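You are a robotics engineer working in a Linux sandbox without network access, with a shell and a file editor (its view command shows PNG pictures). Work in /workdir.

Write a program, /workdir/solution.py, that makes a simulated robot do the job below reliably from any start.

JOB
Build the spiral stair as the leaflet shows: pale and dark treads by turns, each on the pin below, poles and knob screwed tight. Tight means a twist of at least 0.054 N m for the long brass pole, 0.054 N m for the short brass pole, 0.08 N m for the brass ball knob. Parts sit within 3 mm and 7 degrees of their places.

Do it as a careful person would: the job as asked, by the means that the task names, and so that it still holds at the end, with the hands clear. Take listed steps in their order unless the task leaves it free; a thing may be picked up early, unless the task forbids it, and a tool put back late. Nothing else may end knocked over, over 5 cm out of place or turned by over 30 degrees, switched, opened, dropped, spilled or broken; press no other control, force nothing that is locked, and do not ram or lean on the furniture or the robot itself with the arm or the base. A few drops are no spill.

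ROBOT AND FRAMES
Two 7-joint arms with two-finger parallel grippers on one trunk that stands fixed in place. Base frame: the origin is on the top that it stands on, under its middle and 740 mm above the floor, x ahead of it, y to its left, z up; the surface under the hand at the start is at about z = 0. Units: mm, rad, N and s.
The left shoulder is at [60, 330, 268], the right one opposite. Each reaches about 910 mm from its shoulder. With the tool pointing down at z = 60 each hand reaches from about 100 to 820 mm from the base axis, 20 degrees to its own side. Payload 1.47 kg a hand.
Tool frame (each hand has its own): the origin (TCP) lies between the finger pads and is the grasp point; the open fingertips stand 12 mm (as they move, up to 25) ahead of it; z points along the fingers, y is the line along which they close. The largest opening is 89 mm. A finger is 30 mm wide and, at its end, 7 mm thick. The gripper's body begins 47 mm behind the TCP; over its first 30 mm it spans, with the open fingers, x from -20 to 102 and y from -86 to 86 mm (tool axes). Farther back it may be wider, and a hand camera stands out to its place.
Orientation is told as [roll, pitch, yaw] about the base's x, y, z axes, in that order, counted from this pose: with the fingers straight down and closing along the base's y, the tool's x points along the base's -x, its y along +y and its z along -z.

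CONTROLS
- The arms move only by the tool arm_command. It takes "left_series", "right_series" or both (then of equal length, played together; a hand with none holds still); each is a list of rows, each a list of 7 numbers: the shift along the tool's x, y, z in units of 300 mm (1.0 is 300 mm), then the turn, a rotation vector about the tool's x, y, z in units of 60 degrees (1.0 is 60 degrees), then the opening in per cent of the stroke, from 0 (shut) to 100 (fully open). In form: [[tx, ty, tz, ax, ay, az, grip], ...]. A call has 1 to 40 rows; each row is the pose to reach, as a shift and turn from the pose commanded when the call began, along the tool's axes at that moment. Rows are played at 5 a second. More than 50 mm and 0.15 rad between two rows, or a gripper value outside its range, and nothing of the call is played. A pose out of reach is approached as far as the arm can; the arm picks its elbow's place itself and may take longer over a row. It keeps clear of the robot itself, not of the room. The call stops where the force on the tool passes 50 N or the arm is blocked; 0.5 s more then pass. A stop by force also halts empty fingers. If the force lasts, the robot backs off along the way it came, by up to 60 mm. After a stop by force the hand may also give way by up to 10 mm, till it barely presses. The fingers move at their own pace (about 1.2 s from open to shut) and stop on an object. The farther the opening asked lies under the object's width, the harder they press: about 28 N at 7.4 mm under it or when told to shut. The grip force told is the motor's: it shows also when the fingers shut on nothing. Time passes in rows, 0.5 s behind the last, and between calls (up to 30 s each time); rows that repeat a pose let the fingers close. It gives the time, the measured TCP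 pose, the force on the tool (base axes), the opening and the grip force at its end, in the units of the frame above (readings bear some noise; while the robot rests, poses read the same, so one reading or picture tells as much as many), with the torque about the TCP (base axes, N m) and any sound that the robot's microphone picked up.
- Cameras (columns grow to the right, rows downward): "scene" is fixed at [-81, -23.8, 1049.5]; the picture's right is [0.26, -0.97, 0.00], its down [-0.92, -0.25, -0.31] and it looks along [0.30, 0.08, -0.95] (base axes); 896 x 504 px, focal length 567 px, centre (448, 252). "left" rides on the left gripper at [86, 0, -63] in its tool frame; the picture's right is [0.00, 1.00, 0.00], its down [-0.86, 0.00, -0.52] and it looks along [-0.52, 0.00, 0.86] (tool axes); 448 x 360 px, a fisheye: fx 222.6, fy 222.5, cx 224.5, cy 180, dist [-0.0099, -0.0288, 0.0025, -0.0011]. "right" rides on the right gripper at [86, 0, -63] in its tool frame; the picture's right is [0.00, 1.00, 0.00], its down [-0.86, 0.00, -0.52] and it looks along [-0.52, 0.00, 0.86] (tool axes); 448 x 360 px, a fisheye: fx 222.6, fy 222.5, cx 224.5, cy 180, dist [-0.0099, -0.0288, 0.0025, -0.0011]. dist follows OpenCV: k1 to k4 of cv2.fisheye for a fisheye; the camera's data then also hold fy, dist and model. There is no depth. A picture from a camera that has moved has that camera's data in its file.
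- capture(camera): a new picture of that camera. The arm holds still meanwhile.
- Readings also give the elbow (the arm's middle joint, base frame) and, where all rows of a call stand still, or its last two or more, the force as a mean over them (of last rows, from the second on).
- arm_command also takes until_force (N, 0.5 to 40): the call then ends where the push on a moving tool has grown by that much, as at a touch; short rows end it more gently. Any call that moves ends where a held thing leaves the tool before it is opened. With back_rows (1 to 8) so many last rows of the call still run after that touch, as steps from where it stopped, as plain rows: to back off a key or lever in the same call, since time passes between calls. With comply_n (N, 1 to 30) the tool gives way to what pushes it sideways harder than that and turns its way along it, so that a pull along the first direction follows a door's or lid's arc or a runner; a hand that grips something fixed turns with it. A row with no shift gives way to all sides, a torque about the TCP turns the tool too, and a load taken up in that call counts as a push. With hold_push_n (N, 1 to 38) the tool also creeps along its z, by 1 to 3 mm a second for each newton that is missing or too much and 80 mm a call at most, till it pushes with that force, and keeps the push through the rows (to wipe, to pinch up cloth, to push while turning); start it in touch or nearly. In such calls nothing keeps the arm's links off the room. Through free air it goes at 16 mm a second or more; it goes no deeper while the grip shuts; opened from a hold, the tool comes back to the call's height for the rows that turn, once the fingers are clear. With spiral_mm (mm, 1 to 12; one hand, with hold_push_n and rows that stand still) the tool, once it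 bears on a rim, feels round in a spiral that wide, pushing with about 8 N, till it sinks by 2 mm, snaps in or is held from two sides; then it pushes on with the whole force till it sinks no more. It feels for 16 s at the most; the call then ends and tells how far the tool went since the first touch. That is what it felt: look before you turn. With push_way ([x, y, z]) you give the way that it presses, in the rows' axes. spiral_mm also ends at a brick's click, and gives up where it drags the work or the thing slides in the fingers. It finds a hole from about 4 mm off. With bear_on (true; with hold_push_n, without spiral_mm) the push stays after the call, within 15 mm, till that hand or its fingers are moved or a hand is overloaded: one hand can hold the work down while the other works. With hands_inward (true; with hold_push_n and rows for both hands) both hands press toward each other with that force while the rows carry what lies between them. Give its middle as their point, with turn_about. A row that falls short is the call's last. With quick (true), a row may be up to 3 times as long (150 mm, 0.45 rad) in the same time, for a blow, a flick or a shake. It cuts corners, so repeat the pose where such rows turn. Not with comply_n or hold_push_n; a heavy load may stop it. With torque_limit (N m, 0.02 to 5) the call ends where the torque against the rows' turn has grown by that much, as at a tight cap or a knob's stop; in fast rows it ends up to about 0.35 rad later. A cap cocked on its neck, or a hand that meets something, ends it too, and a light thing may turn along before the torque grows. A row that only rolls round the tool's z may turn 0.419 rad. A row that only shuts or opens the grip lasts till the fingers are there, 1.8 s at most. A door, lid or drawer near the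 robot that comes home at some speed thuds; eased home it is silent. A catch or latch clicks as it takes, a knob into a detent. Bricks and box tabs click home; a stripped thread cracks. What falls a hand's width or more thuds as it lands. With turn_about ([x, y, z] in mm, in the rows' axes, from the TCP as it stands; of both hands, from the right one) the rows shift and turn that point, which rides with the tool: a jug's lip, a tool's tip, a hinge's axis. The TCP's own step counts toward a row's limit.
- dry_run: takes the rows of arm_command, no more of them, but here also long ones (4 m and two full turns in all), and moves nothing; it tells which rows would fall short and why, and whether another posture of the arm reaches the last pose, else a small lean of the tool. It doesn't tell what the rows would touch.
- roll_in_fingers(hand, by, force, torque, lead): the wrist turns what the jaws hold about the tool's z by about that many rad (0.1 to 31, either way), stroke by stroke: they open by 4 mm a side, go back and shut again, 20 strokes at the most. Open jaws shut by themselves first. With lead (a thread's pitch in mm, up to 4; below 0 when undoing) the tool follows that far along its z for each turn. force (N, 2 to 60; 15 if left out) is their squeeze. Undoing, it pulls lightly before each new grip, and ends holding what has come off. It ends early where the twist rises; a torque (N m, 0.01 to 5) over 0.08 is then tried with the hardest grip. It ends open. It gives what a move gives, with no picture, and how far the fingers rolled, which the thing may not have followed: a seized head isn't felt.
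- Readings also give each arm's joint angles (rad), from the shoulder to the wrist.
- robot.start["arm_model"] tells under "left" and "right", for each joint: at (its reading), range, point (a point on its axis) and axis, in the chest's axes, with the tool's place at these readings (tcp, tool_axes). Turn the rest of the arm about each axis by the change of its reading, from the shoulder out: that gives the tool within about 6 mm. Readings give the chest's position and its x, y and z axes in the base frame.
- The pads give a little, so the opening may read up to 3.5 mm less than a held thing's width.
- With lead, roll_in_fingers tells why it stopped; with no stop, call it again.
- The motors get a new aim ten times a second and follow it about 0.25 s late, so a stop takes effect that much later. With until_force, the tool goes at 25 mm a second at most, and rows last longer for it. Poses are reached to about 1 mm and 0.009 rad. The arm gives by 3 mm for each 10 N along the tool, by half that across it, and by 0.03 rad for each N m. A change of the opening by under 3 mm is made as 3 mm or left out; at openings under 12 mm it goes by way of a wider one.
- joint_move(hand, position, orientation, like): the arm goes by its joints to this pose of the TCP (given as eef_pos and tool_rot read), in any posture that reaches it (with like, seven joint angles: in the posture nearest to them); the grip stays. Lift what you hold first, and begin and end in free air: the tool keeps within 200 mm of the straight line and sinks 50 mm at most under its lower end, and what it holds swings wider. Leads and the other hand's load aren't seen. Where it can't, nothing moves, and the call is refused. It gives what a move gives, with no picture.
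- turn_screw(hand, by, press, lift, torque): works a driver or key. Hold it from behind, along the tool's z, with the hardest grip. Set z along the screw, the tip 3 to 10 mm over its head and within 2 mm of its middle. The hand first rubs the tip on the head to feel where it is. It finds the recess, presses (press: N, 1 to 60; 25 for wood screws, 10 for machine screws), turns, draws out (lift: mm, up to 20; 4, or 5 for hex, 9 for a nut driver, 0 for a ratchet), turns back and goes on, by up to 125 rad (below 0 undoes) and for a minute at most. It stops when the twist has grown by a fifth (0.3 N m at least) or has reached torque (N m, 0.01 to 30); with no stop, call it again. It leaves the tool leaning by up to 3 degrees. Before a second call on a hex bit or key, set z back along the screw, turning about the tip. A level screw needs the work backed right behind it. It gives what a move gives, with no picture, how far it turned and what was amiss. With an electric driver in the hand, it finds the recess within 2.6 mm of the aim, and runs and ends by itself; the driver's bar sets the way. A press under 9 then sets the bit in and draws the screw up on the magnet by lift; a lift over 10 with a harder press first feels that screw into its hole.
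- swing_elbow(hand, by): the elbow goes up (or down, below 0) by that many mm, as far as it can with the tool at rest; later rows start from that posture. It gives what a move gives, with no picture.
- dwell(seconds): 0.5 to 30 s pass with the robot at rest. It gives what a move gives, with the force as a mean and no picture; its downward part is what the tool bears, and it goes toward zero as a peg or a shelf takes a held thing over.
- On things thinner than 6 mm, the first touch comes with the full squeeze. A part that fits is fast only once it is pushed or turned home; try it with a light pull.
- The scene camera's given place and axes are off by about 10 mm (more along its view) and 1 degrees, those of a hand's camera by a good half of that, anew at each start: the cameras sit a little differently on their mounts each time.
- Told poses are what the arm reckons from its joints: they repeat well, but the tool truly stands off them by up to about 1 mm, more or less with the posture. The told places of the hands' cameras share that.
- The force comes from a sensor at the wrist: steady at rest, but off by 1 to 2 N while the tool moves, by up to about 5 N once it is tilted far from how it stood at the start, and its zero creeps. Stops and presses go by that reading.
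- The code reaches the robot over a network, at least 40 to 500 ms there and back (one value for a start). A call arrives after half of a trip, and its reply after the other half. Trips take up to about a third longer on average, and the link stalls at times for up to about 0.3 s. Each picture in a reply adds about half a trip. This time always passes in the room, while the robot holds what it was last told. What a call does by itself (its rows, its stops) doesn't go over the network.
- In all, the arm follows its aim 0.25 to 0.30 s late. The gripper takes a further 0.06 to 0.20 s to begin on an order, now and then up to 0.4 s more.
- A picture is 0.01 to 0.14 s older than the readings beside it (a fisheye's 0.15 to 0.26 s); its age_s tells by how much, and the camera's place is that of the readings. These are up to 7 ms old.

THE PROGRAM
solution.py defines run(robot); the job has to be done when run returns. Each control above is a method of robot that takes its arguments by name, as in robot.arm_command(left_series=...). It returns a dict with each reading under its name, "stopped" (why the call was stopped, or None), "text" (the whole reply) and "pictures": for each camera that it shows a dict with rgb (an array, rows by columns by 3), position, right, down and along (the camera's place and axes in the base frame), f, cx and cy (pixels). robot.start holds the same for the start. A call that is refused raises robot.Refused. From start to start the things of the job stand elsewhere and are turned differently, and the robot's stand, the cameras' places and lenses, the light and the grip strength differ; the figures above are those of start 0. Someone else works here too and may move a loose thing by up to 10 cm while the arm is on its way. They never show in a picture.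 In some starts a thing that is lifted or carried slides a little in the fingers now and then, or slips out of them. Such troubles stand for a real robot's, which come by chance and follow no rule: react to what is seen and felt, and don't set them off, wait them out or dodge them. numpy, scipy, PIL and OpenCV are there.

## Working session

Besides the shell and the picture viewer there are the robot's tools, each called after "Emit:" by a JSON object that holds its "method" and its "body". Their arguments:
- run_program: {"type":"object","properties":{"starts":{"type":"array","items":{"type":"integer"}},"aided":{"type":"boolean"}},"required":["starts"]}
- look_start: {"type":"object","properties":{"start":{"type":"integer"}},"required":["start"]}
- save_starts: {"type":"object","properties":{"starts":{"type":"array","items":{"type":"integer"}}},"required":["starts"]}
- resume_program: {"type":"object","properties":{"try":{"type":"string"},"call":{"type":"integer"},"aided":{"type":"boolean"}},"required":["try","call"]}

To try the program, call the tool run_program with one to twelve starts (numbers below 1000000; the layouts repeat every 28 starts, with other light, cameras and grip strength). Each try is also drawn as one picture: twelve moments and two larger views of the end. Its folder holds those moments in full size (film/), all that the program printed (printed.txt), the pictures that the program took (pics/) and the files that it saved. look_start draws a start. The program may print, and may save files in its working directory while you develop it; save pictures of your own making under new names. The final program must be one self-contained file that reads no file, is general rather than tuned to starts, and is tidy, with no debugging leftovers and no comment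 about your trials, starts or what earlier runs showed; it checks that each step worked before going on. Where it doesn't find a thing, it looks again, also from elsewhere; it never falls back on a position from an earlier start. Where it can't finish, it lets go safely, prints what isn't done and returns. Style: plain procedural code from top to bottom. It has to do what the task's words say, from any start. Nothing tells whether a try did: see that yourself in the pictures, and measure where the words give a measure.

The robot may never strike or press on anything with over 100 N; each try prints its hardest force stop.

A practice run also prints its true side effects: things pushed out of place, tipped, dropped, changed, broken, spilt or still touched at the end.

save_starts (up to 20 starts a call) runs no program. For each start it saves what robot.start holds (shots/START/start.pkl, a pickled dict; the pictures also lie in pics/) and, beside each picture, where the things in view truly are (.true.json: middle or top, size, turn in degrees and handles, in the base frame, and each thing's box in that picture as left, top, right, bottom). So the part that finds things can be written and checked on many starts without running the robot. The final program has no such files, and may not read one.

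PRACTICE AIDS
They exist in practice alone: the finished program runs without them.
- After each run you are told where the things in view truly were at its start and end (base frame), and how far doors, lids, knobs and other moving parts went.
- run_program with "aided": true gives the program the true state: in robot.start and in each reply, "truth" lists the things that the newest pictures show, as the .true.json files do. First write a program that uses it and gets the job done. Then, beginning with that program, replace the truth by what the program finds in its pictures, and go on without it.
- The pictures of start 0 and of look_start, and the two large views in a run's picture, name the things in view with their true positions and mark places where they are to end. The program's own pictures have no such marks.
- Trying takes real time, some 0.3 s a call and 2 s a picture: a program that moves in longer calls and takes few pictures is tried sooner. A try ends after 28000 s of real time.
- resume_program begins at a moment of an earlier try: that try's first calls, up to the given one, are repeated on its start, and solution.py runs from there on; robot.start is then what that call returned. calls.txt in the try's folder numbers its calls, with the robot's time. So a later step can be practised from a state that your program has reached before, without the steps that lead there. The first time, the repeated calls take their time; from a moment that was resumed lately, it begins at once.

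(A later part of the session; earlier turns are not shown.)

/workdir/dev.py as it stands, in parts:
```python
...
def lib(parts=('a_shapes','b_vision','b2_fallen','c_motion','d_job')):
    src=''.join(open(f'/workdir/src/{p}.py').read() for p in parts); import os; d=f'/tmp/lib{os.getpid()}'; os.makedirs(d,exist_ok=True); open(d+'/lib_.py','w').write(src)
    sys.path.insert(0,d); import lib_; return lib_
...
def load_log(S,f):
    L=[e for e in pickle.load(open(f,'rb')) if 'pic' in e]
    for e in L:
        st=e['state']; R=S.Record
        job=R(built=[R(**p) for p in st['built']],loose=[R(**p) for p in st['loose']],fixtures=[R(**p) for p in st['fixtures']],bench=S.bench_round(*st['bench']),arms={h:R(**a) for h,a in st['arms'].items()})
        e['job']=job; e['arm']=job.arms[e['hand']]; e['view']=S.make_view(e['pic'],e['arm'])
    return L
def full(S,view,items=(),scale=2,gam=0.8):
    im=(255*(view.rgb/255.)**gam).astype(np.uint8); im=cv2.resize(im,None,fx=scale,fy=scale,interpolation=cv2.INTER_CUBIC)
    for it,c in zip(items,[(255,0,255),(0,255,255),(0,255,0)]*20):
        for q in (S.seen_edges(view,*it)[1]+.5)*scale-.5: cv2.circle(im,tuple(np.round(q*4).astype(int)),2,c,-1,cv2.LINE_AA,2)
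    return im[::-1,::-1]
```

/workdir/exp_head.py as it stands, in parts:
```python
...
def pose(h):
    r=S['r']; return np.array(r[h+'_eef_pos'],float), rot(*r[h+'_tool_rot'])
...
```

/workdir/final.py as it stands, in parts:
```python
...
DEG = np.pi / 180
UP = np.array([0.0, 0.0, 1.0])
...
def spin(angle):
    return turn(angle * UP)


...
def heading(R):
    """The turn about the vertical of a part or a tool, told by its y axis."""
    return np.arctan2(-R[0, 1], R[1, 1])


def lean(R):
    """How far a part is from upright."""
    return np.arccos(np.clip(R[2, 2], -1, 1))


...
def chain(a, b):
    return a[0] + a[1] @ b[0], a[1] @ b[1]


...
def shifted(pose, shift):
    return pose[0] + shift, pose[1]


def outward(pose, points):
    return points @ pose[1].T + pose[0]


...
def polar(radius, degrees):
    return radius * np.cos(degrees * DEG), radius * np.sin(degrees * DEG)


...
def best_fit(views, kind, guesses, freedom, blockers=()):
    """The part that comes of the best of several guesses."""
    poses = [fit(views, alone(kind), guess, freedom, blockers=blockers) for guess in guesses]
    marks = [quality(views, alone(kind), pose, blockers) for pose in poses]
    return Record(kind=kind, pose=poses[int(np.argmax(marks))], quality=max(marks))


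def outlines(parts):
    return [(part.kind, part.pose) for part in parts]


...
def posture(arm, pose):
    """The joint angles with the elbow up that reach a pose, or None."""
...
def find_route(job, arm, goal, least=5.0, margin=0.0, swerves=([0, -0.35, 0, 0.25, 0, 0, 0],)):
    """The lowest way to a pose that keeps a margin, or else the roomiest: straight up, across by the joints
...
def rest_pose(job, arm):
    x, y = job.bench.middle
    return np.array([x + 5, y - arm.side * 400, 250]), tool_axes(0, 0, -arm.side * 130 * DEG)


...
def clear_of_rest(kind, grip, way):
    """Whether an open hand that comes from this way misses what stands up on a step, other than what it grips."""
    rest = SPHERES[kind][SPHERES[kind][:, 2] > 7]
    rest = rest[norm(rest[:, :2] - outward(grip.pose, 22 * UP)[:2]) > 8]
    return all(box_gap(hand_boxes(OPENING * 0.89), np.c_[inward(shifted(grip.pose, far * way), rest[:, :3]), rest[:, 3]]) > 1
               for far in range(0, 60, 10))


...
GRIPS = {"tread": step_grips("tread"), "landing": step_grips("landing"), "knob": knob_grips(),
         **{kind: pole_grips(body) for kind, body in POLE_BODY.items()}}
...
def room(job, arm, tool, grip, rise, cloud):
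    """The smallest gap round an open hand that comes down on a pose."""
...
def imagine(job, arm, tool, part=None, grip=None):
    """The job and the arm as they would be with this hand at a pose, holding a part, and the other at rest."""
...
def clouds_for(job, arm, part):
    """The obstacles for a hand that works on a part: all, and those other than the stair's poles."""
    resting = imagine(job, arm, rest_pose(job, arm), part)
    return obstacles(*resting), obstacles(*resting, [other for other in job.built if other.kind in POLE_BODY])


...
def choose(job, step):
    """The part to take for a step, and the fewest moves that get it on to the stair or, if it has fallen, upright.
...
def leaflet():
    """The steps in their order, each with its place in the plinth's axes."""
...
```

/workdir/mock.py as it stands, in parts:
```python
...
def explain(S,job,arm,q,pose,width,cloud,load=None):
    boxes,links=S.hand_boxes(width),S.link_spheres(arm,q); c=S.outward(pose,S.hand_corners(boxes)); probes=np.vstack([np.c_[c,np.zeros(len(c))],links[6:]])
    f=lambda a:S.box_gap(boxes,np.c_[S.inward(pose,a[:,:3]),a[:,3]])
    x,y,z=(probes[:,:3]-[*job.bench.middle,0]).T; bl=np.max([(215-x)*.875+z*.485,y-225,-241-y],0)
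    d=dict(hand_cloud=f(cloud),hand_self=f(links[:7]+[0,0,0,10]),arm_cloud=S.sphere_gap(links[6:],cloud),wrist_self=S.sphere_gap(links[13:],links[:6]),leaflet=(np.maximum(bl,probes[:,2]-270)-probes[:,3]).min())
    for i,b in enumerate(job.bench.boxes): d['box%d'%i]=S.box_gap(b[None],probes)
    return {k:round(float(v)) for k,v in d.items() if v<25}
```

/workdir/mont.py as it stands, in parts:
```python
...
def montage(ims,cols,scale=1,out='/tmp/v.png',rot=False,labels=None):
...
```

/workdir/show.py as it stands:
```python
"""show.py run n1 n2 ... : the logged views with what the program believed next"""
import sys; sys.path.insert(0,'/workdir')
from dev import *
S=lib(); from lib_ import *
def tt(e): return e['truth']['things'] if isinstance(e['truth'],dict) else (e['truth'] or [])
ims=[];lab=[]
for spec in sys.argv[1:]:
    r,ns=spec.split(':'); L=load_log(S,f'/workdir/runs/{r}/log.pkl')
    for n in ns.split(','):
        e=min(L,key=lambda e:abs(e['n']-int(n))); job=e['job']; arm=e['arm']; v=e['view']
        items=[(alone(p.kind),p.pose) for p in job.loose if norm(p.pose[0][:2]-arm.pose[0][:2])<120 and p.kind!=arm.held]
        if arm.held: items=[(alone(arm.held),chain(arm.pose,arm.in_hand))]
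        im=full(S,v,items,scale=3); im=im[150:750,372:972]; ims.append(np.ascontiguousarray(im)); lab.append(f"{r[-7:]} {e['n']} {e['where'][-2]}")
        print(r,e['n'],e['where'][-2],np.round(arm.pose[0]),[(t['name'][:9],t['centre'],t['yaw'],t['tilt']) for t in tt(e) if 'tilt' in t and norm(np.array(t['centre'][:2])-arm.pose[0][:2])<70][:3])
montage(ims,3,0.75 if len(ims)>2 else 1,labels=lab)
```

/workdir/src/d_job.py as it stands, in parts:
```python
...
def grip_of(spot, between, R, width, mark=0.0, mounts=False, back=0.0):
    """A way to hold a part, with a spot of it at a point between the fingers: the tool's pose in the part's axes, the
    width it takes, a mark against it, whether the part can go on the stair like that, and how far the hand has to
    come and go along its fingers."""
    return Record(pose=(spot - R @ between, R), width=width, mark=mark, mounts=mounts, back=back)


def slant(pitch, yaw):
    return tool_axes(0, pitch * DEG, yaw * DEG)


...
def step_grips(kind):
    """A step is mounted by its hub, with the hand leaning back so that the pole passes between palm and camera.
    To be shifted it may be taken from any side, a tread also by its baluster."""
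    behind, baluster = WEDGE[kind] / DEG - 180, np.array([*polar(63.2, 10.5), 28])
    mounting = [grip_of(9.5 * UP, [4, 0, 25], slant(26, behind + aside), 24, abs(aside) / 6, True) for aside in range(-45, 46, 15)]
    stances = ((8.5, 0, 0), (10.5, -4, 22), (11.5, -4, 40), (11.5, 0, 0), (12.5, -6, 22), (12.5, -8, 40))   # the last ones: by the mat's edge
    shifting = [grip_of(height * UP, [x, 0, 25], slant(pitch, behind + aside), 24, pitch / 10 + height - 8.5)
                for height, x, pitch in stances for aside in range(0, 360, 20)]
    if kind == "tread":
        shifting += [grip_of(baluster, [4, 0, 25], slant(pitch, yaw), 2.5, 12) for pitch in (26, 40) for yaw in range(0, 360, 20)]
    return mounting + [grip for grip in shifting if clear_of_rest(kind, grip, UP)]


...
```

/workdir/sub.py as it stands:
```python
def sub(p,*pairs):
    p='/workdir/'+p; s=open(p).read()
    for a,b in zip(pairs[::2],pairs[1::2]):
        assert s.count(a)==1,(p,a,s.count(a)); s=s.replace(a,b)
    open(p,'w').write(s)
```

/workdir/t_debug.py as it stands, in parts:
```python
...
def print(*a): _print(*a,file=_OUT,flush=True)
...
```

```bash
cd /workdir
cat dev.py; cat > ry.py <<'E'
import sys; sys.path.insert(0,'/workdir')
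from dev import *
S=lib(); from lib_ import *
L=load_log(S,'/workdir/runs/030_start47/log.pkl')
ims=[]
for e in L[1:]:
    job,arm,v=e['job'],e['arm'],e['view']
    load=chain(v.tool,arm.in_hand); low=job.built[-1]
    up=best_fit([v],'tread',[load],(2,2,2,.06,.06,.06))
    others=outlines(job.built[:-1])+[('tread',up.pose)]
    lo=best_fit([v],'tread',[(low.pose[0],spin(a*DEG)@low.pose[1]) for a in (0,2,-2)],(1,1,1,.02,.02,.06),others)
    hole=outward(up.pose,np.array([57.2,0,0])); pin=outward(lo.pose,np.array([*polar(57.2,30),20]))
    print(e['n'],f"tool {heading(v.tool[1])/DEG:.1f} up {heading(up.pose[1])/DEG:.2f} q{up.quality:.2f} lo {heading(lo.pose[1])/DEG:.2f} q{lo.quality:.2f} rel {(heading(up.pose[1])-heading(lo.pose[1]))/DEG-30:.2f}", np.round((hole-pin)@up.pose[1],1), np.round(up.pose[0]-lo.pose[0],1))
    if len(ims)<6: ims.append(np.ascontiguousarray(full(S,v,[],scale=4)[500:1300,450:1350]))
montage(ims,3,0.6)
E
python ry.py
```

```text
import sys,glob,pickle,time,types,numpy as np,cv2
sys.path.insert(0,'/workdir')
from mont import montage
def lib(parts=('a_shapes','b_vision','b2_fallen','c_motion','d_job')):
    src=''.join(open(f'/workdir/src/{p}.py').read() for p in parts); import os; d=f'/tmp/lib{os.getpid()}'; os.makedirs(d,exist_ok=True); open(d+'/lib_.py','w').write(src)
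    sys.path.insert(0,d); import lib_; return lib_
def load_survey(S,f):
    D,T=pickle.load(open(f,'rb')); arms={h:S.Record(name=h,mount=np.zeros(6)) for h in S.HANDS}; V=[]
    for d in D:
        a=arms[d['hand']]; a.pose=d['tool']; a.width=d['width']; V.append(S.make_view(d['pic'],a))
    return V,T,arms
def draw(S,view,items,scale=3,pad=14,size=None,gam=0.8,centre=None):
    """items: list of (group,pose[,blockers])"""
    U=[S.seen_edges(view,*it)[1] for it in items]; uv=np.vstack(U)
    if not len(uv): return np.zeros((10,10,3),np.uint8)
    lo=np.maximum(uv.min(0)-pad,0).astype(int); hi=np.minimum(uv.max(0)+pad,[448,360]).astype(int)
    im=(255*(view.rgb[lo[1]:hi[1],lo[0]:hi[0]]/255.)**gam).astype(np.uint8)
    if size: scale=size/max(im.shape[:2])
    im=cv2.resize(im,None,fx=scale,fy=scale,interpolation=cv2.INTER_CUBIC)
    for u,c in zip(U,[(255,0,255),(0,255,255),(0,255,0)]*20):
        for q in (u-lo+.5)*scale-.5: cv2.circle(im,tuple(np.round(q*4).astype(int)),3,c,-1,cv2.LINE_AA,2)
    return im[::-1,::-1]
def load_log(S,f):
    L=[e for e in pickle.load(open(f,'rb')) if 'pic' in e]
    for e in L:
        st=e['state']; R=S.Record
        job=R(built=[R(**p) for p in st['built']],loose=[R(**p) for p in st['loose']],fixtures=[R(**p) for p in st['fixtures']],bench=S.bench_round(*st['bench']),arms={h:R(**a) for h,a in st['arms'].items()})
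        e['job']=job; e['arm']=job.arms[e['hand']]; e['view']=S.make_view(e['pic'],e['arm'])
    return L
def full(S,view,items=(),scale=2,gam=0.8):
    im=(255*(view.rgb/255.)**gam).astype(np.uint8); im=cv2.resize(im,None,fx=scale,fy=scale,interpolation=cv2.INTER_CUBIC)
    for it,c in zip(items,[(255,0,255),(0,255,255),(0,255,0)]*20):
        for q in (S.seen_edges(view,*it)[1]+.5)*scale-.5: cv2.circle(im,tuple(np.round(q*4).astype(int)),2,c,-1,cv2.LINE_AA,2)
    return im[::-1,::-1]
249 tool -0.5 up 149.49 q0.61 lo 120.45 q0.86 rel -0.96 [-0.1 -0.7 -3.2] [-0.1 -0.  15.1]
255 tool 0.9 up 150.98 q0.63 lo 120.58 q0.86 rel 0.39 [-0.2 -0.3  3.5] [-0.3  0.  20.8]
261 tool 1.8 up 151.96 q0.62 lo 121.38 q0.86 rel 0.58 [-0.1  0.2 -1.6] [-0.5 -0.1 16. ]
267 tool 2.9 up 153.13 q0.61 lo 121.25 q0.87 rel 1.89 [0.3 1.4 4.4] [-0.7  0.1 21.2]
273 tool 3.8 up 153.99 q0.61 lo 121.48 q0.87 rel 2.51 [-0.   1.7  0.2] [-0.6  0.2 16.5]
279 tool 6.1 up 156.53 q0.62 lo 121.41 q0.88 rel 5.13 [0.3 4.7 0.5] [-0.8 -0.1 16.5]
285 tool -1.1 up 149.31 q0.61 lo 120.64 q0.83 rel -1.33 [-0.4 -1.  -0.8] [-0.1 -0.2 15.6]
291 tool -2.1 up 148.27 q0.62 lo 120.33 q0.81 rel -2.06 [-0.5 -1.8  0.4] [-0.3 -0.3 16. ]
297 tool -3.3 up 147.39 q0.61 lo 120.51 q0.85 rel -3.12 [ 0.2 -3.4  0.9] [-0.6 -0.1 16.8]
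303 tool -4.5 up 146.06 q0.60 lo 120.36 q0.85 rel -4.30 [ 0.3 -4.6  0.8] [-0.6  0.  16.7]
309 tool -6.5 up 144.20 q0.59 lo 120.22 q0.80 rel -6.01 [-0.2 -6.1  1.1] [-0.2 -0.1 16.1]
315 tool -0.5 up 150.34 q0.60 lo 120.33 q0.84 rel 0.01 [-0.1  0.2 -1.8] [-0.2  0.1 15.2]
```

View /tmp/v.png

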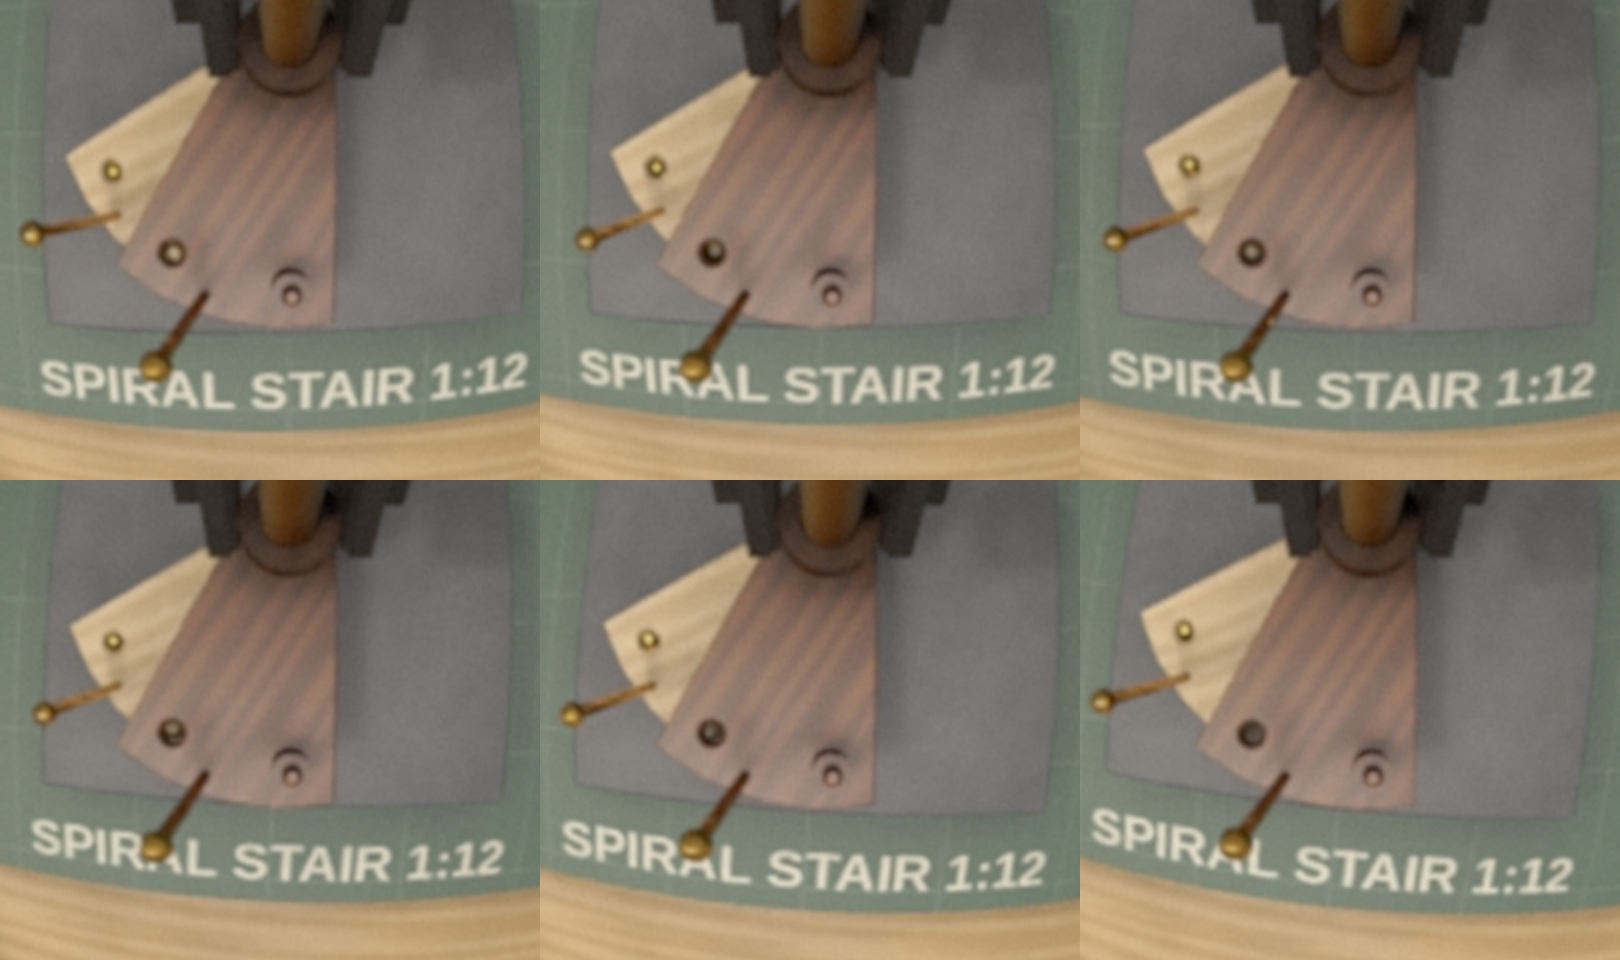

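```bash
cd /workdir; awk '/short pole is on/{f=1} f{print} /tread 8 is on/{exit}' runs/028_start46/debug.txt | cut -c1-190 | head -14; n=$(grep -m1 -B3 "cannot be made out" runs/028_start46/debug.txt | grep see_load | sed -E 's/.*\[([0-9]+)\] see.*/\1/' | tail -1); python show.py 028_start46:$((n-8)),$n; grep -h "choose tread\|choose landing" runs/028_start*/debug.txt | awk '{print $3=="landing:"?"L":"T",$(NF-2)}' | sort | uniq -c | tr '\n' ';'
```

```text
short pole is on
  [909] choose tread 8: [329.5, 269.8, 10.0] y-14.2 l0.6 1.8s left y-165 l0 w24 to [371.4, -159.0, 10.0] y180.0 l0.0 > right y-180 l26 w24
  [918] pick_up [328.9, 270.8, 9.6] y-14.5 l0.7 q0.85 w24.0
  [923] see_load q0.78/0.79 d[0.9, -0.2, -0.6] r[-0.6, -3.3, 0.4] w24.0
  [926] feel True off [0.5, 0.1, 6.1] F[0.2, -0.4, 0.2] w24.0
  [941] pick_up [371.8, -160.4, 9.8] y179.9 l0.5 q0.82 w24.0
  [948] see_load q0.20/0.23 d[0.0, 0.0, 0.0] r[0.0, 0.0, 0.0] w23.6
tread 8: it cannot be made out in the fingers; lining it up again
  [952] see_load q0.21/0.23 d[0.0, 0.0, 0.0] r[0.0, 0.0, 0.0] w23.6
tread 8: it cannot be made out in the fingers
  [959] see_load q0.28/0.28 d[0.0, 0.0, 0.0] r[0.0, 0.0, 0.0] w23.6
  [962] feel True off [0.2, -0.2, 6.0] F[0.2, 1.5, 2.0] w23.6
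  [1000] take_stock True 9v 15s stair [325.3, 21.4, 10.0] y0.9 l0.0 tre0.87P tre0.83D lan0.74 tre0.72D tre0.59P kno0.65/l81
  [1000] choose tread 8: [385.4, -215.4, 9.6] y82.7 l0.7 0.2s right y-165 l26 w24
028_start46 936 pick_up [ 386. -159.  115.] [('dark waln', [343.0, -175.0, 42.0], 180.0, 0)]
028_start46 948 line_up [348.   9. 293.] [('dark waln', [292.0, 22.0, 88.0], 151.0, 2), ('pale mapl', [297.0, 38.0, 71.0], 120.0, 1), ('pale mapl', [324.0, -11.0, 138.0], -118.0, 2)]
      2 L y-100;      4 L y-145;      1 L y-175;      4 L y170;      9 T y-120;     22 T y-135;     19 T y-150;     69 T y-165;     11 T y-180;      7 T y150;     13 T y165;
```

View /tmp/v.png

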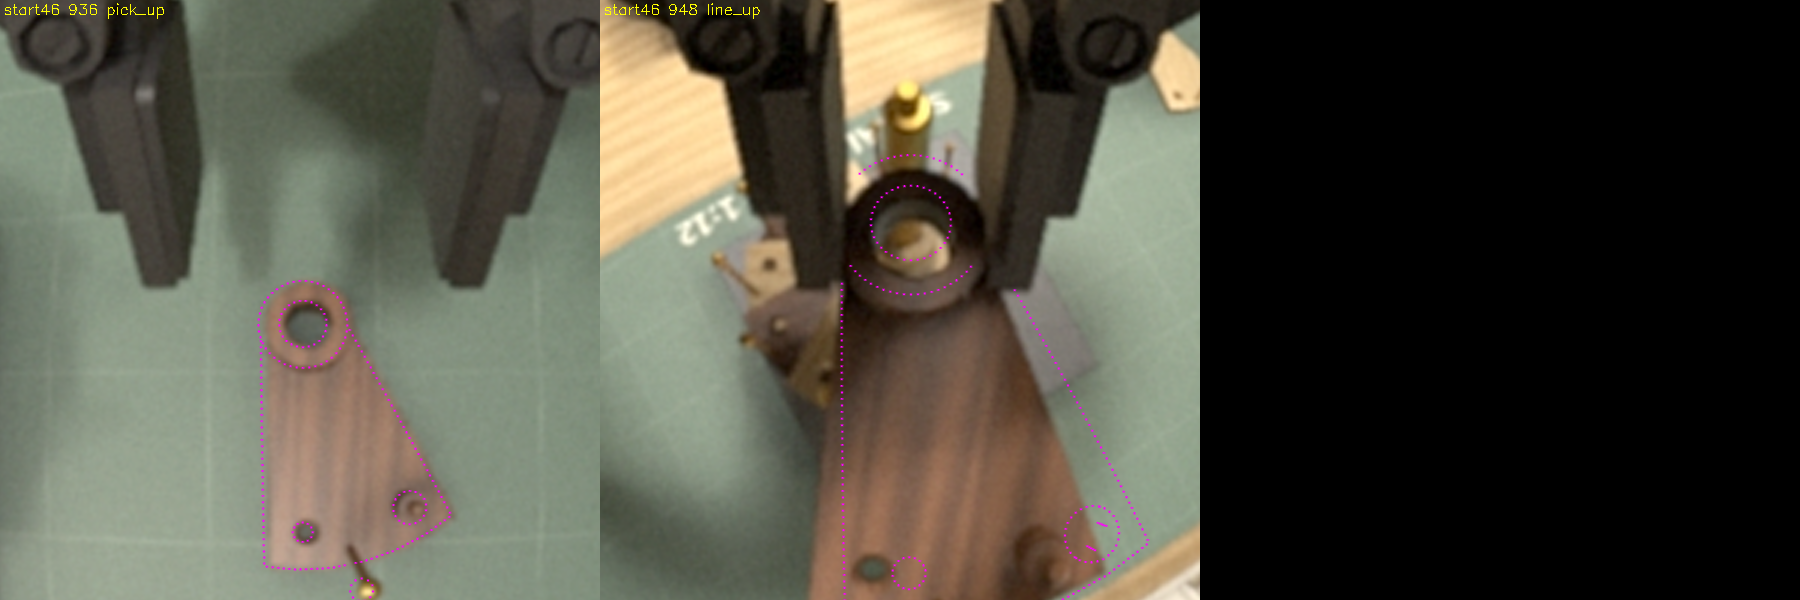

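```bash
cd /workdir; cat mockjob.py | head -70; cat > why2.py <<'E'
import sys; sys.path.insert(0,'/workdir')
from dev import *
import mock
S=lib(); from lib_ import *
L=load_log(S,f'/workdir/runs/{sys.argv[1]}/log.pkl'); e=[e for e in L if e['n']<=int(sys.argv[2])][-1]
job=e['job']; job.steps=leaflet()[-e['state']['nsteps']:]; job.failed=[]; step=job.steps[0]
print(step.name,job.bench.middle,[(p.kind,np.round(p.pose[0]).tolist()) for p in job.loose+job.fixtures])
part=[p for p in job.loose if p.kind==step.kind and (p.kind!='tread' or p.pale==step.pale)][0]
print(np.round(part.pose[0],1),round(heading(part.pose[1])/DEG),round(lean(part.pose[1])/DEG),np.round(part.pose[1][:,2],2))
best=[]
for arm in job.arms.values():
    cl=clouds_for(job,arm,part)
    for g in GRIPS[part.kind]:
        tool=chain(part.pose,g.pose); gap=room(job,arm,tool,g,75,cl[0])
        if gap>-50: best.append((round(float(gap),1),arm.name,g.width,round(heading(tool[1])/DEG),round(180-lean(tool[1])/DEG),mock.explain(S,job,arm,posture(arm,tool),tool,40,cl[0]),bool(find_route(*imagine(job,arm,rest_pose(job,arm)),shifted(tool,75*UP)))))
for b in sorted(best,key=lambda b:-b[0])[:10]: print(b)
try: print(choose(job,step)[1][0].grip.width)
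except Trouble as t: print(t)
E
python why2.py 028_start44 575; grep -n "def explain" -A16 mock.py
```

```text
import sys,os; os.environ['OMP_NUM_THREADS']='1'; sys.path.insert(0,'/workdir')
from dev import *
import mock
S=lib(); from lib_ import *
class M(mock.Mock):
    def reply(s):
        r=super().reply()
        for h in s.q:
            if s.w[h]==0: r[h+'_gripper_width']=s.span
        return r
    def roll_in_fingers(s,hand,**k):
        s.w[hand]=20; r=s.reply(); r['stopped']='torque asked'; r['fingers rolled']=18; return r
def truth_parts(m):
    out=[]
    for t in m.T:
        n=t['name']; c=np.array(t['centre'],float)
        if 'tread' in n or 'landing' in n:
            R=spin(t['yaw']*DEG); k='tread' if 'tread' in n else 'landing'
            p=c-R@([28,15.4,32.] if k=='tread' else [28,27.5,35]); p[2]=np.clip(p[2],0,10)
            out.append(Record(kind=k,pose=(p,R),pale='pale' in n,seen=True))
        elif 'pole' in n: out.append(Record(kind=n.replace(' brass',''),pose=(np.array([*c[:2],10]),np.eye(3))))
        elif 'knob' in n:
            R=spin(np.random.default_rng(int(abs(c[0]))+int(os.environ.get('KS',0))).uniform(0,7))@KNOB_LYING if t['tilt']>40 else np.eye(3); out.append(Record(kind='knob',pose=(c-15.5*R[:,2],R)))
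    return out
KY=0
def one(i,verbose=False):
    m=M(S,i); pl=[t for t in m.T if 'plinth' in t['name']][0]['centre']; pose=(np.array([*pl[:2],10.]),np.eye(3)); log=[]
    def look(job,arm): m.job=job; return Record(arm=arm,tool=arm.pose)
    S.look=look; S.find_stair=lambda *a:(pose,1); S.calibrate=lambda v,p:p; S.fit=lambda v,g,p,*a,**k:p; S.quality=lambda *a:1
    def ts(job,v,sp=()):
        if not job.loose:
            job.loose=truth_parts(m); f=[p.pose[0] for p in job.loose if 'pole' in p.kind]
            job.fixtures=[Record(kind='holder',pose=((f[0]+f[1])/2,np.eye(3)))]
            if len(job.loose)!=15: log.append(f'only{len(job.loose)}')
        return True
    S.take_stock=ts
    def ch(job,step):
        t=time.time(); r=choose(job,step); t=time.time()-t
        d=lambda g:wrap(heading(g.pose[1])-WEDGE[step.kind]+np.pi)/DEG if step.kind in WEDGE else 180-lean(g.pose[1])/DEG
        log.append('>'.join(w.arm.name[0]+('B' if w.grip.width<5 else '')+f'{d(w.grip):.0f}'.replace('-0','0') for w in r[1])+(f'({t:.0f}s)' if t>3 else '')); return r
    def pu(job,arm,part,grip): m.span=grip.width; return pick_up(job,arm,part,grip)
    S.pick_up=pu
    S.choose=ch; S.print=lambda *a:(None if a[-1]=='is on' or str(a[0]).endswith(': x') else log.append('!'+str(a[0])[:60]))
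    S.survey=lambda *a:(_ for _ in ()).throw(Trouble('x'))
    t=time.time()
    try: S.run(m)
    except Trouble as e: log.append('FAIL '+str(e))
    print(i,f'{time.time()-t:.0f}s',m.calls,' '.join(log),flush=True); return m
if __name__=='__main__':
    for i in map(int,sys.argv[1:]): one(i)
tread 11 [319.92470563 -81.86338637] [('landing', [475.0, -430.0, 9.0]), ('tread', [184.0, -300.0, 5.0]), ('knob', [255.0, 291.0, 19.0]), ('holder', [411.0, 266.0, 10.0])]
[ 183.9 -300.1    5.4] -101 19 [-0.32  0.04  0.95]
no hand has room to take it
35:def explain(S,job,arm,q,pose,width,cloud,load=None):
36-    boxes,links=S.hand_boxes(width),S.link_spheres(arm,q); c=S.outward(pose,S.hand_corners(boxes)); probes=np.vstack([np.c_[c,np.zeros(len(c))],links[6:]])
37-    f=lambda a:S.box_gap(boxes,np.c_[S.inward(pose,a[:,:3]),a[:,3]])
38-    x,y,z=(probes[:,:3]-[*job.bench.middle,0]).T; bl=np.max([(215-x)*.875+z*.485,y-225,-241-y],0)
39-    d=dict(hand_cloud=f(cloud),hand_self=f(links[:7]+[0,0,0,10]),arm_cloud=S.sphere_gap(links[6:],cloud),wrist_self=S.sphere_gap(links[13:],links[:6]),leaflet=(np.maximum(bl,probes[:,2]-270)-probes[:,3]).min())
40-    for i,b in enumerate(job.bench.boxes): d['box%d'%i]=S.box_gap(b[None],probes)
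41-    return {k:round(float(v)) for k,v in d.items() if v<25}
```

```bash
cd /workdir; cat >> why2.py <<'E'
print([t for t in e['truth'] if 'tread' in t['name'] and t['centre'][0]<220])
if len(sys.argv)>3:
    arm=job.arms[sys.argv[3]]; print(np.round(arm.limits.T,2)); cl=clouds_for(job,arm,part)
    for g in GRIPS[part.kind]:
        tool=chain(part.pose,g.pose)
        if tool[1][2,2]<-.5 and (tool[0]-250*tool[1][:,2])[0]>190:
            qs=[posture(arm,shifted(tool,75*UP)),posture(arm,tool)]
            print(round(heading(tool[1])/DEG),round(180-lean(tool[1])/DEG),g.width,[None if q is None else np.round(q,2).tolist() for q in qs], qs[1] is not None and mock.explain(S,job,arm,qs[1],tool,40,cl[0]))
E
python why2.py 028_start44 575 right | cut -c1-220 | tail -32; python show.py 028_start44:548,552
```

```text
tread 11 [319.92470563 -81.86338637] [('landing', [475.0, -430.0, 9.0]), ('tread', [184.0, -300.0, 5.0]), ('knob', [255.0, 291.0, 19.0]), ('holder', [411.0, 266.0, 10.0])]
[ 183.9 -300.1    5.4] -101 19 [-0.32  0.04  0.95]
no hand has room to take it
[{'name': 'pale maple tread', 'centre': [183.0, -330.0, 39.0], 'size': [80.0, 55.0, 65.0], 'yaw': -100.0, 'tilt': 19, 'foot_top_z': [0.0, 79.0]}]
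[[-3.05 -2.02 -3.05 -0.05 -3.05 -1.66 -3.05]
 [ 3.05  2.06  3.05  3.16  3.05  3.11  3.05]]
-6 3 24 [[0.23, -1.54, 0.0, 3.23, 0.01, 1.5, -2.82], [0.23, -1.52, 0.0, 3.44, 0.01, 1.27, -2.82]] {'hand_self': -51, 'wrist_self': -92, 'box0': 16, 'box1': 7}
-6 21 24 [[0.11, -0.84, 0.0, 3.01, 0.07, 1.33, -2.96], [0.12, -0.54, 0.0, 3.11, 0.09, 0.92, -2.99]] {'hand_self': -25, 'wrist_self': 4, 'box0': 14, 'box1': 6}
13 23 24 [[0.37, -0.77, 0.0, 2.98, -0.06, 1.33, -2.96], [0.36, -0.47, 0.0, 3.08, -0.07, 0.93, -2.94]] {'hand_self': -20, 'wrist_self': 14, 'box0': 11, 'box1': 7}
33 28 24 [[0.62, -0.71, 0.0, 2.97, -0.18, 1.35, -2.97], [0.59, -0.4, 0.0, 3.05, -0.23, 0.96, -2.9]] {'hand_self': -20, 'wrist_self': 22, 'box0': 8, 'box1': 8}
53 34 24 [[0.86, -0.66, 0.0, 2.97, -0.29, 1.37, -2.99], [0.82, -0.33, 0.0, 3.04, -0.37, 0.99, -2.89]] {'hand_self': -26, 'box0': 5, 'box1': 9}
-6 21 24 [[0.11, -0.87, 0.0, 3.02, 0.07, 1.36, -2.96], [0.13, -0.57, 0.0, 3.13, 0.09, 0.95, -2.98]] {'hand_self': -28, 'wrist_self': 0, 'box0': 17, 'box1': 11}
13 23 24 [[0.37, -0.8, 0.0, 2.99, -0.06, 1.35, -2.96], [0.36, -0.5, 0.0, 3.09, -0.07, 0.96, -2.94]] {'hand_self': -23, 'wrist_self': 11, 'box0': 14, 'box1': 11}
33 28 24 [[0.62, -0.74, 0.0, 2.97, -0.18, 1.37, -2.97], [0.59, -0.43, 0.0, 3.06, -0.22, 0.98, -2.91]] {'hand_self': -24, 'wrist_self': 19, 'box0': 11, 'box1': 11}
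53 34 24 [[0.87, -0.69, 0.0, 2.98, -0.28, 1.4, -3.0], [0.82, -0.36, 0.0, 3.05, -0.36, 1.01, -2.89]] {'hand_self': -28, 'wrist_self': 22, 'box0': 8, 'box1': 12}
-1 7 2.5 [[-0.16, -1.33, 0.0, 3.13, -0.05, 1.46, 3.01], [-0.17, -1.21, 0.0, 3.32, -0.06, 1.15, 3.02]] {'hand_self': -49, 'wrist_self': -56, 'box1': 23}
18 12 2.5 [[0.12, -1.4, 0.0, 3.15, -0.17, 1.51, 2.97], [0.09, -1.31, 0.0, 3.35, -0.18, 1.23, 3.0]] {'hand_self': -42, 'wrist_self': -65, 'box1': 23}
-1 21 2.5 [[-0.12, -0.85, 0.0, 2.97, -0.07, 1.39, 3.07], [-0.13, -0.6, 0.0, 3.09, -0.09, 1.01, 3.09]] {'hand_self': -19, 'wrist_self': 10, 'box1': 19}
18 24 2.5 [[0.16, -0.89, 0.0, 3.0, -0.19, 1.41, 3.08], [0.13, -0.62, 0.0, 3.12, -0.24, 1.03, 3.14]] {'hand_self': -23, 'wrist_self': 3, 'box1': 20}
38 30 2.5 [[0.45, -0.93, 0.0, 3.04, -0.3, 1.46, 3.09], [0.39, -0.63, 0.0, 3.15, -0.37, 1.06, -3.1]] {'hand_self': -24, 'wrist_self': -7, 'box0': 22, 'box1': 23}
58 36 2.5 [[0.76, -0.98, 0.0, 3.09, -0.39, 1.53, 3.09], [0.68, -0.63, 0.0, 3.19, -0.48, 1.11, -3.06]] {'hand_self': -26, 'wrist_self': -18, 'box0': 19, 'box1': 23}
028_start44 550 tour [310. -68. 249.] [('dark waln', [293.0, -79.0, 88.0], 150.0, 2), ('pale mapl', [298.0, -63.0, 71.0], 120.0, 0), ('dark waln', [358.0, -81.0, 190.0], -30.0, 2)]
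028_start44 550 tour [310. -68. 249.] [('dark waln', [293.0, -79.0, 88.0], 150.0, 2), ('pale mapl', [298.0, -63.0, 71.0], 120.0, 0), ('dark waln', [358.0, -81.0, 190.0], -30.0, 2)]
```

View runs/028_start44/film.png

```text
The path runs/028_start44/film.png is not an absolute path, it should start with `/`. Maybe you meant /runs/028_start44/film.png?
```

```bash
cd /workdir; cp -r src src_028; python - <<'E'
from sub import sub
sub('src/d_job.py','''    stances = ((8.5, 0, 0), (10.5, -4, 22), (11.5, -4, 40), (11.5, 0, 0), (12.5, -6, 22), (12.5, -8, 40))   # the last ones: by the mat's edge
    shifting = [grip_of(height * UP, [x, 0, 25], slant(pitch, behind + aside), 24, pitch / 10 + height - 8.5)
''','''    stances = [(8.5, 0, 0), (10.5, -4, 22), (11.5, -4, 40), (10.5, 4, -22)]
    stances += [(11.5, 0, 0), (12.5, -6, 22), (12.5, -8, 40), (12, -6, 55), (12, 6, -36)]   # for one that leans on the mat's edge
    shifting = [grip_of(height * UP, [x, 0, 25], slant(pitch, behind + aside), 24, abs(pitch) / 10 + height - 8.5)
''','''slant(pitch, yaw), 2.5, 12) for pitch in (26, 40) for''','''slant(pitch, yaw), 2.5, 12) for pitch in (26, 40, 55) for''')
E
python why2.py 028_start44 575 | cut -c1-220
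```

```text
tread 11 [319.92470563 -81.86338637] [('landing', [475.0, -430.0, 9.0]), ('tread', [184.0, -300.0, 5.0]), ('knob', [255.0, 291.0, 19.0]), ('holder', [411.0, 266.0, 10.0])]
[ 183.9 -300.1    5.4] -101 19 [-0.32  0.04  0.95]
(-6.4, 'left', 24, -167, 19, {'hand_cloud': -6, 'arm_cloud': 24, 'box0': 13, 'box1': 9}, False)
(-6.5, 'left', 24, -147, 25, {'hand_cloud': -6, 'box0': 10, 'box1': 10}, False)
(-12.8, 'left', 24, 174, 17, {'hand_cloud': -12, 'arm_cloud': 15, 'box0': 16, 'box1': 8}, False)
(-15.5, 'left', 24, -127, 31, {'hand_cloud': -14, 'arm_cloud': 24, 'box0': 7, 'box1': 11}, False)
(-19.7, 'left', 24, 33, 42, {'hand_cloud': -17, 'arm_cloud': 5, 'box0': 8, 'box1': 8}, False)
(-20.9, 'left', 24, 13, 38, {'hand_cloud': -16, 'box0': 11, 'box1': 8}, False)
(-26.1, 'left', 24, 53, 48, {'hand_cloud': -24, 'arm_cloud': -3, 'box0': 6, 'box1': 9}, False)
(-27.4, 'left', 24, -106, 37, {'hand_cloud': -27, 'arm_cloud': 16, 'box0': 6, 'box1': 11}, False)
(-28.0, 'left', 24, -6, 36, {'hand_cloud': -23, 'box0': 14, 'box1': 7}, False)
(-31.2, 'left', 24, -167, 8, {'hand_cloud': -31, 'arm_cloud': -27, 'box0': 13, 'box1': 8}, False)
no hand has room to take it
[{'name': 'pale maple tread', 'centre': [183.0, -330.0, 39.0], 'size': [80.0, 55.0, 65.0], 'yaw': -100.0, 'tilt': 19, 'foot_top_z': [0.0, 79.0]}]
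```

```bash
cd /workdir; cat > why3.py <<'E'
exec(open('why2.py').read().split('best=[]')[0])
arm=job.arms[sys.argv[3]]; cl=clouds_for(job,arm,part)
for pitch,h,x in ((55,12,-6),(-36,12,6),(65,12,-6),(-45,12,6)):
  for aside in range(0,360,20):
    g=grip_of(h*UP,[x,0,25],slant(pitch,aside-165),24); tool=chain(part.pose,g.pose)
    if (tool[0]-250*tool[1][:,2])[0]>230:
        qs=[posture(arm,shifted(tool,75*UP)),posture(arm,tool)]
        print(pitch,aside,round(heading(tool[1])/DEG),round(180-lean(tool[1])/DEG),clear_of_rest('tread',g,UP),[None if q is None else np.round(q,1).tolist() for q in qs[1:]], qs[1] is not None and mock.explain(S,job,arm,qs[1],tool,40,cl[0]),round(room(job,arm,tool,g,75,cl[0]),1))
E
python why3.py 028_start44 575 right | cut -c1-200
```

```text
tread 11 [319.92470563 -81.86338637] [('landing', [475.0, -430.0, 9.0]), ('tread', [184.0, -300.0, 5.0]), ('knob', [255.0, 291.0, 19.0]), ('holder', [411.0, 266.0, 10.0])]
[ 183.9 -300.1    5.4] -101 19 [-0.32  0.04  0.95]
55 220 -44 42 False [[-0.4, -0.2, 0.0, 3.0, 0.4, 1.0, 3.0]] {'hand_self': -7, 'box0': 8, 'box1': 8} -inf
55 240 -24 37 True [[-0.2, -0.2, 0.0, 2.9, 0.3, 1.0, 3.1]] {'hand_self': -1, 'box0': 11, 'box1': 6} -inf
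55 260 -6 36 True [[0.1, -0.2, 0.0, 2.9, 0.1, 1.0, -3.1]] {'hand_self': 7, 'box0': 14, 'box1': 7} -inf
55 280 13 38 True [[0.3, -0.1, 0.0, 2.9, -0.0, 1.1, -3.0]] {'hand_self': 14, 'box0': 11, 'box1': 8} -inf
55 300 33 42 True [[0.6, -0.1, 0.0, 2.8, -0.2, 1.1, -2.9]] {'hand_self': 13, 'arm_cloud': 5, 'box0': 8, 'box1': 8} -inf
55 320 53 48 True [[0.8, 0.0, 0.0, 2.8, -0.3, 1.1, -2.9]] {'hand_self': 6, 'arm_cloud': -3, 'box0': 6, 'box1': 9} -inf
-36 60 156 19 False [[-0.1, -0.8, 0.0, 3.2, 0.2, 1.0, 0.1]] {'hand_self': 11, 'wrist_self': -30, 'box0': 13, 'box1': 8} -inf
-36 80 174 17 True [[0.1, -0.7, 0.0, 3.2, 0.1, 0.9, 0.2]] {'hand_self': 18, 'wrist_self': -17, 'box0': 16, 'box1': 8} -inf
-36 100 -167 19 True [[0.4, -0.6, 0.0, 3.1, -0.1, 0.9, 0.2]] {'hand_self': 24, 'wrist_self': -6, 'box0': 13, 'box1': 9} -inf
65 200 -64 57 False [[-0.8, 0.1, 0.0, 2.9, 0.5, 1.2, 2.9]] {'hand_self': -4, 'box0': 4, 'box1': 8} -inf
65 220 -44 51 False [[-0.5, 0.0, 0.0, 2.8, 0.4, 1.1, 3.0]] {'hand_self': 8, 'box0': 7, 'box1': 7} -inf
65 240 -24 47 True [[-0.2, 0.0, 0.0, 2.8, 0.3, 1.1, 3.1]] {'hand_self': 19, 'box0': 10, 'box1': 6} -inf
65 260 -6 46 True [[0.1, 0.0, 0.0, 2.7, 0.1, 1.2, -3.1]] {'box0': 13, 'box1': 5} -inf
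65 280 13 48 True [[0.3, 0.1, 0.0, 2.7, -0.0, 1.2, -3.0]] {'box0': 10, 'box1': 7} -inf
65 300 33 51 True [[0.6, 0.1, 0.0, 2.7, -0.2, 1.2, -2.9]] {'hand_cloud': 19, 'arm_cloud': -38, 'box0': 7, 'box1': 7} -inf
65 320 53 57 True [[0.8, 0.2, 0.0, 2.7, -0.3, 1.2, -2.9]] {'hand_self': 25, 'arm_cloud': -41, 'box0': 4, 'box1': 8} -inf
-45 40 136 32 False [[-0.4, -0.5, 0.0, 3.1, 0.4, 1.0, -0.0]] {'hand_self': 7, 'wrist_self': -2, 'box0': 9, 'box1': 9} -inf
-45 60 156 28 False [[-0.1, -0.5, 0.0, 3.1, 0.3, 1.0, 0.1]] {'hand_self': 19, 'wrist_self': 12, 'box0': 12, 'box1': 7} 11.3
-45 80 174 26 True [[0.1, -0.4, 0.0, 3.0, 0.1, 1.0, 0.1]] {'wrist_self': 25, 'box0': 15, 'box1': 8} 11.0
-45 100 -167 28 True [[0.3, -0.4, 0.0, 3.0, -0.1, 1.0, 0.2]] {'box0': 12, 'box1': 9} 12.2
-45 120 -147 33 True [[0.6, -0.3, 0.0, 3.0, -0.2, 1.0, 0.2]] {'box0': 9, 'box1': 9} 12.9
```

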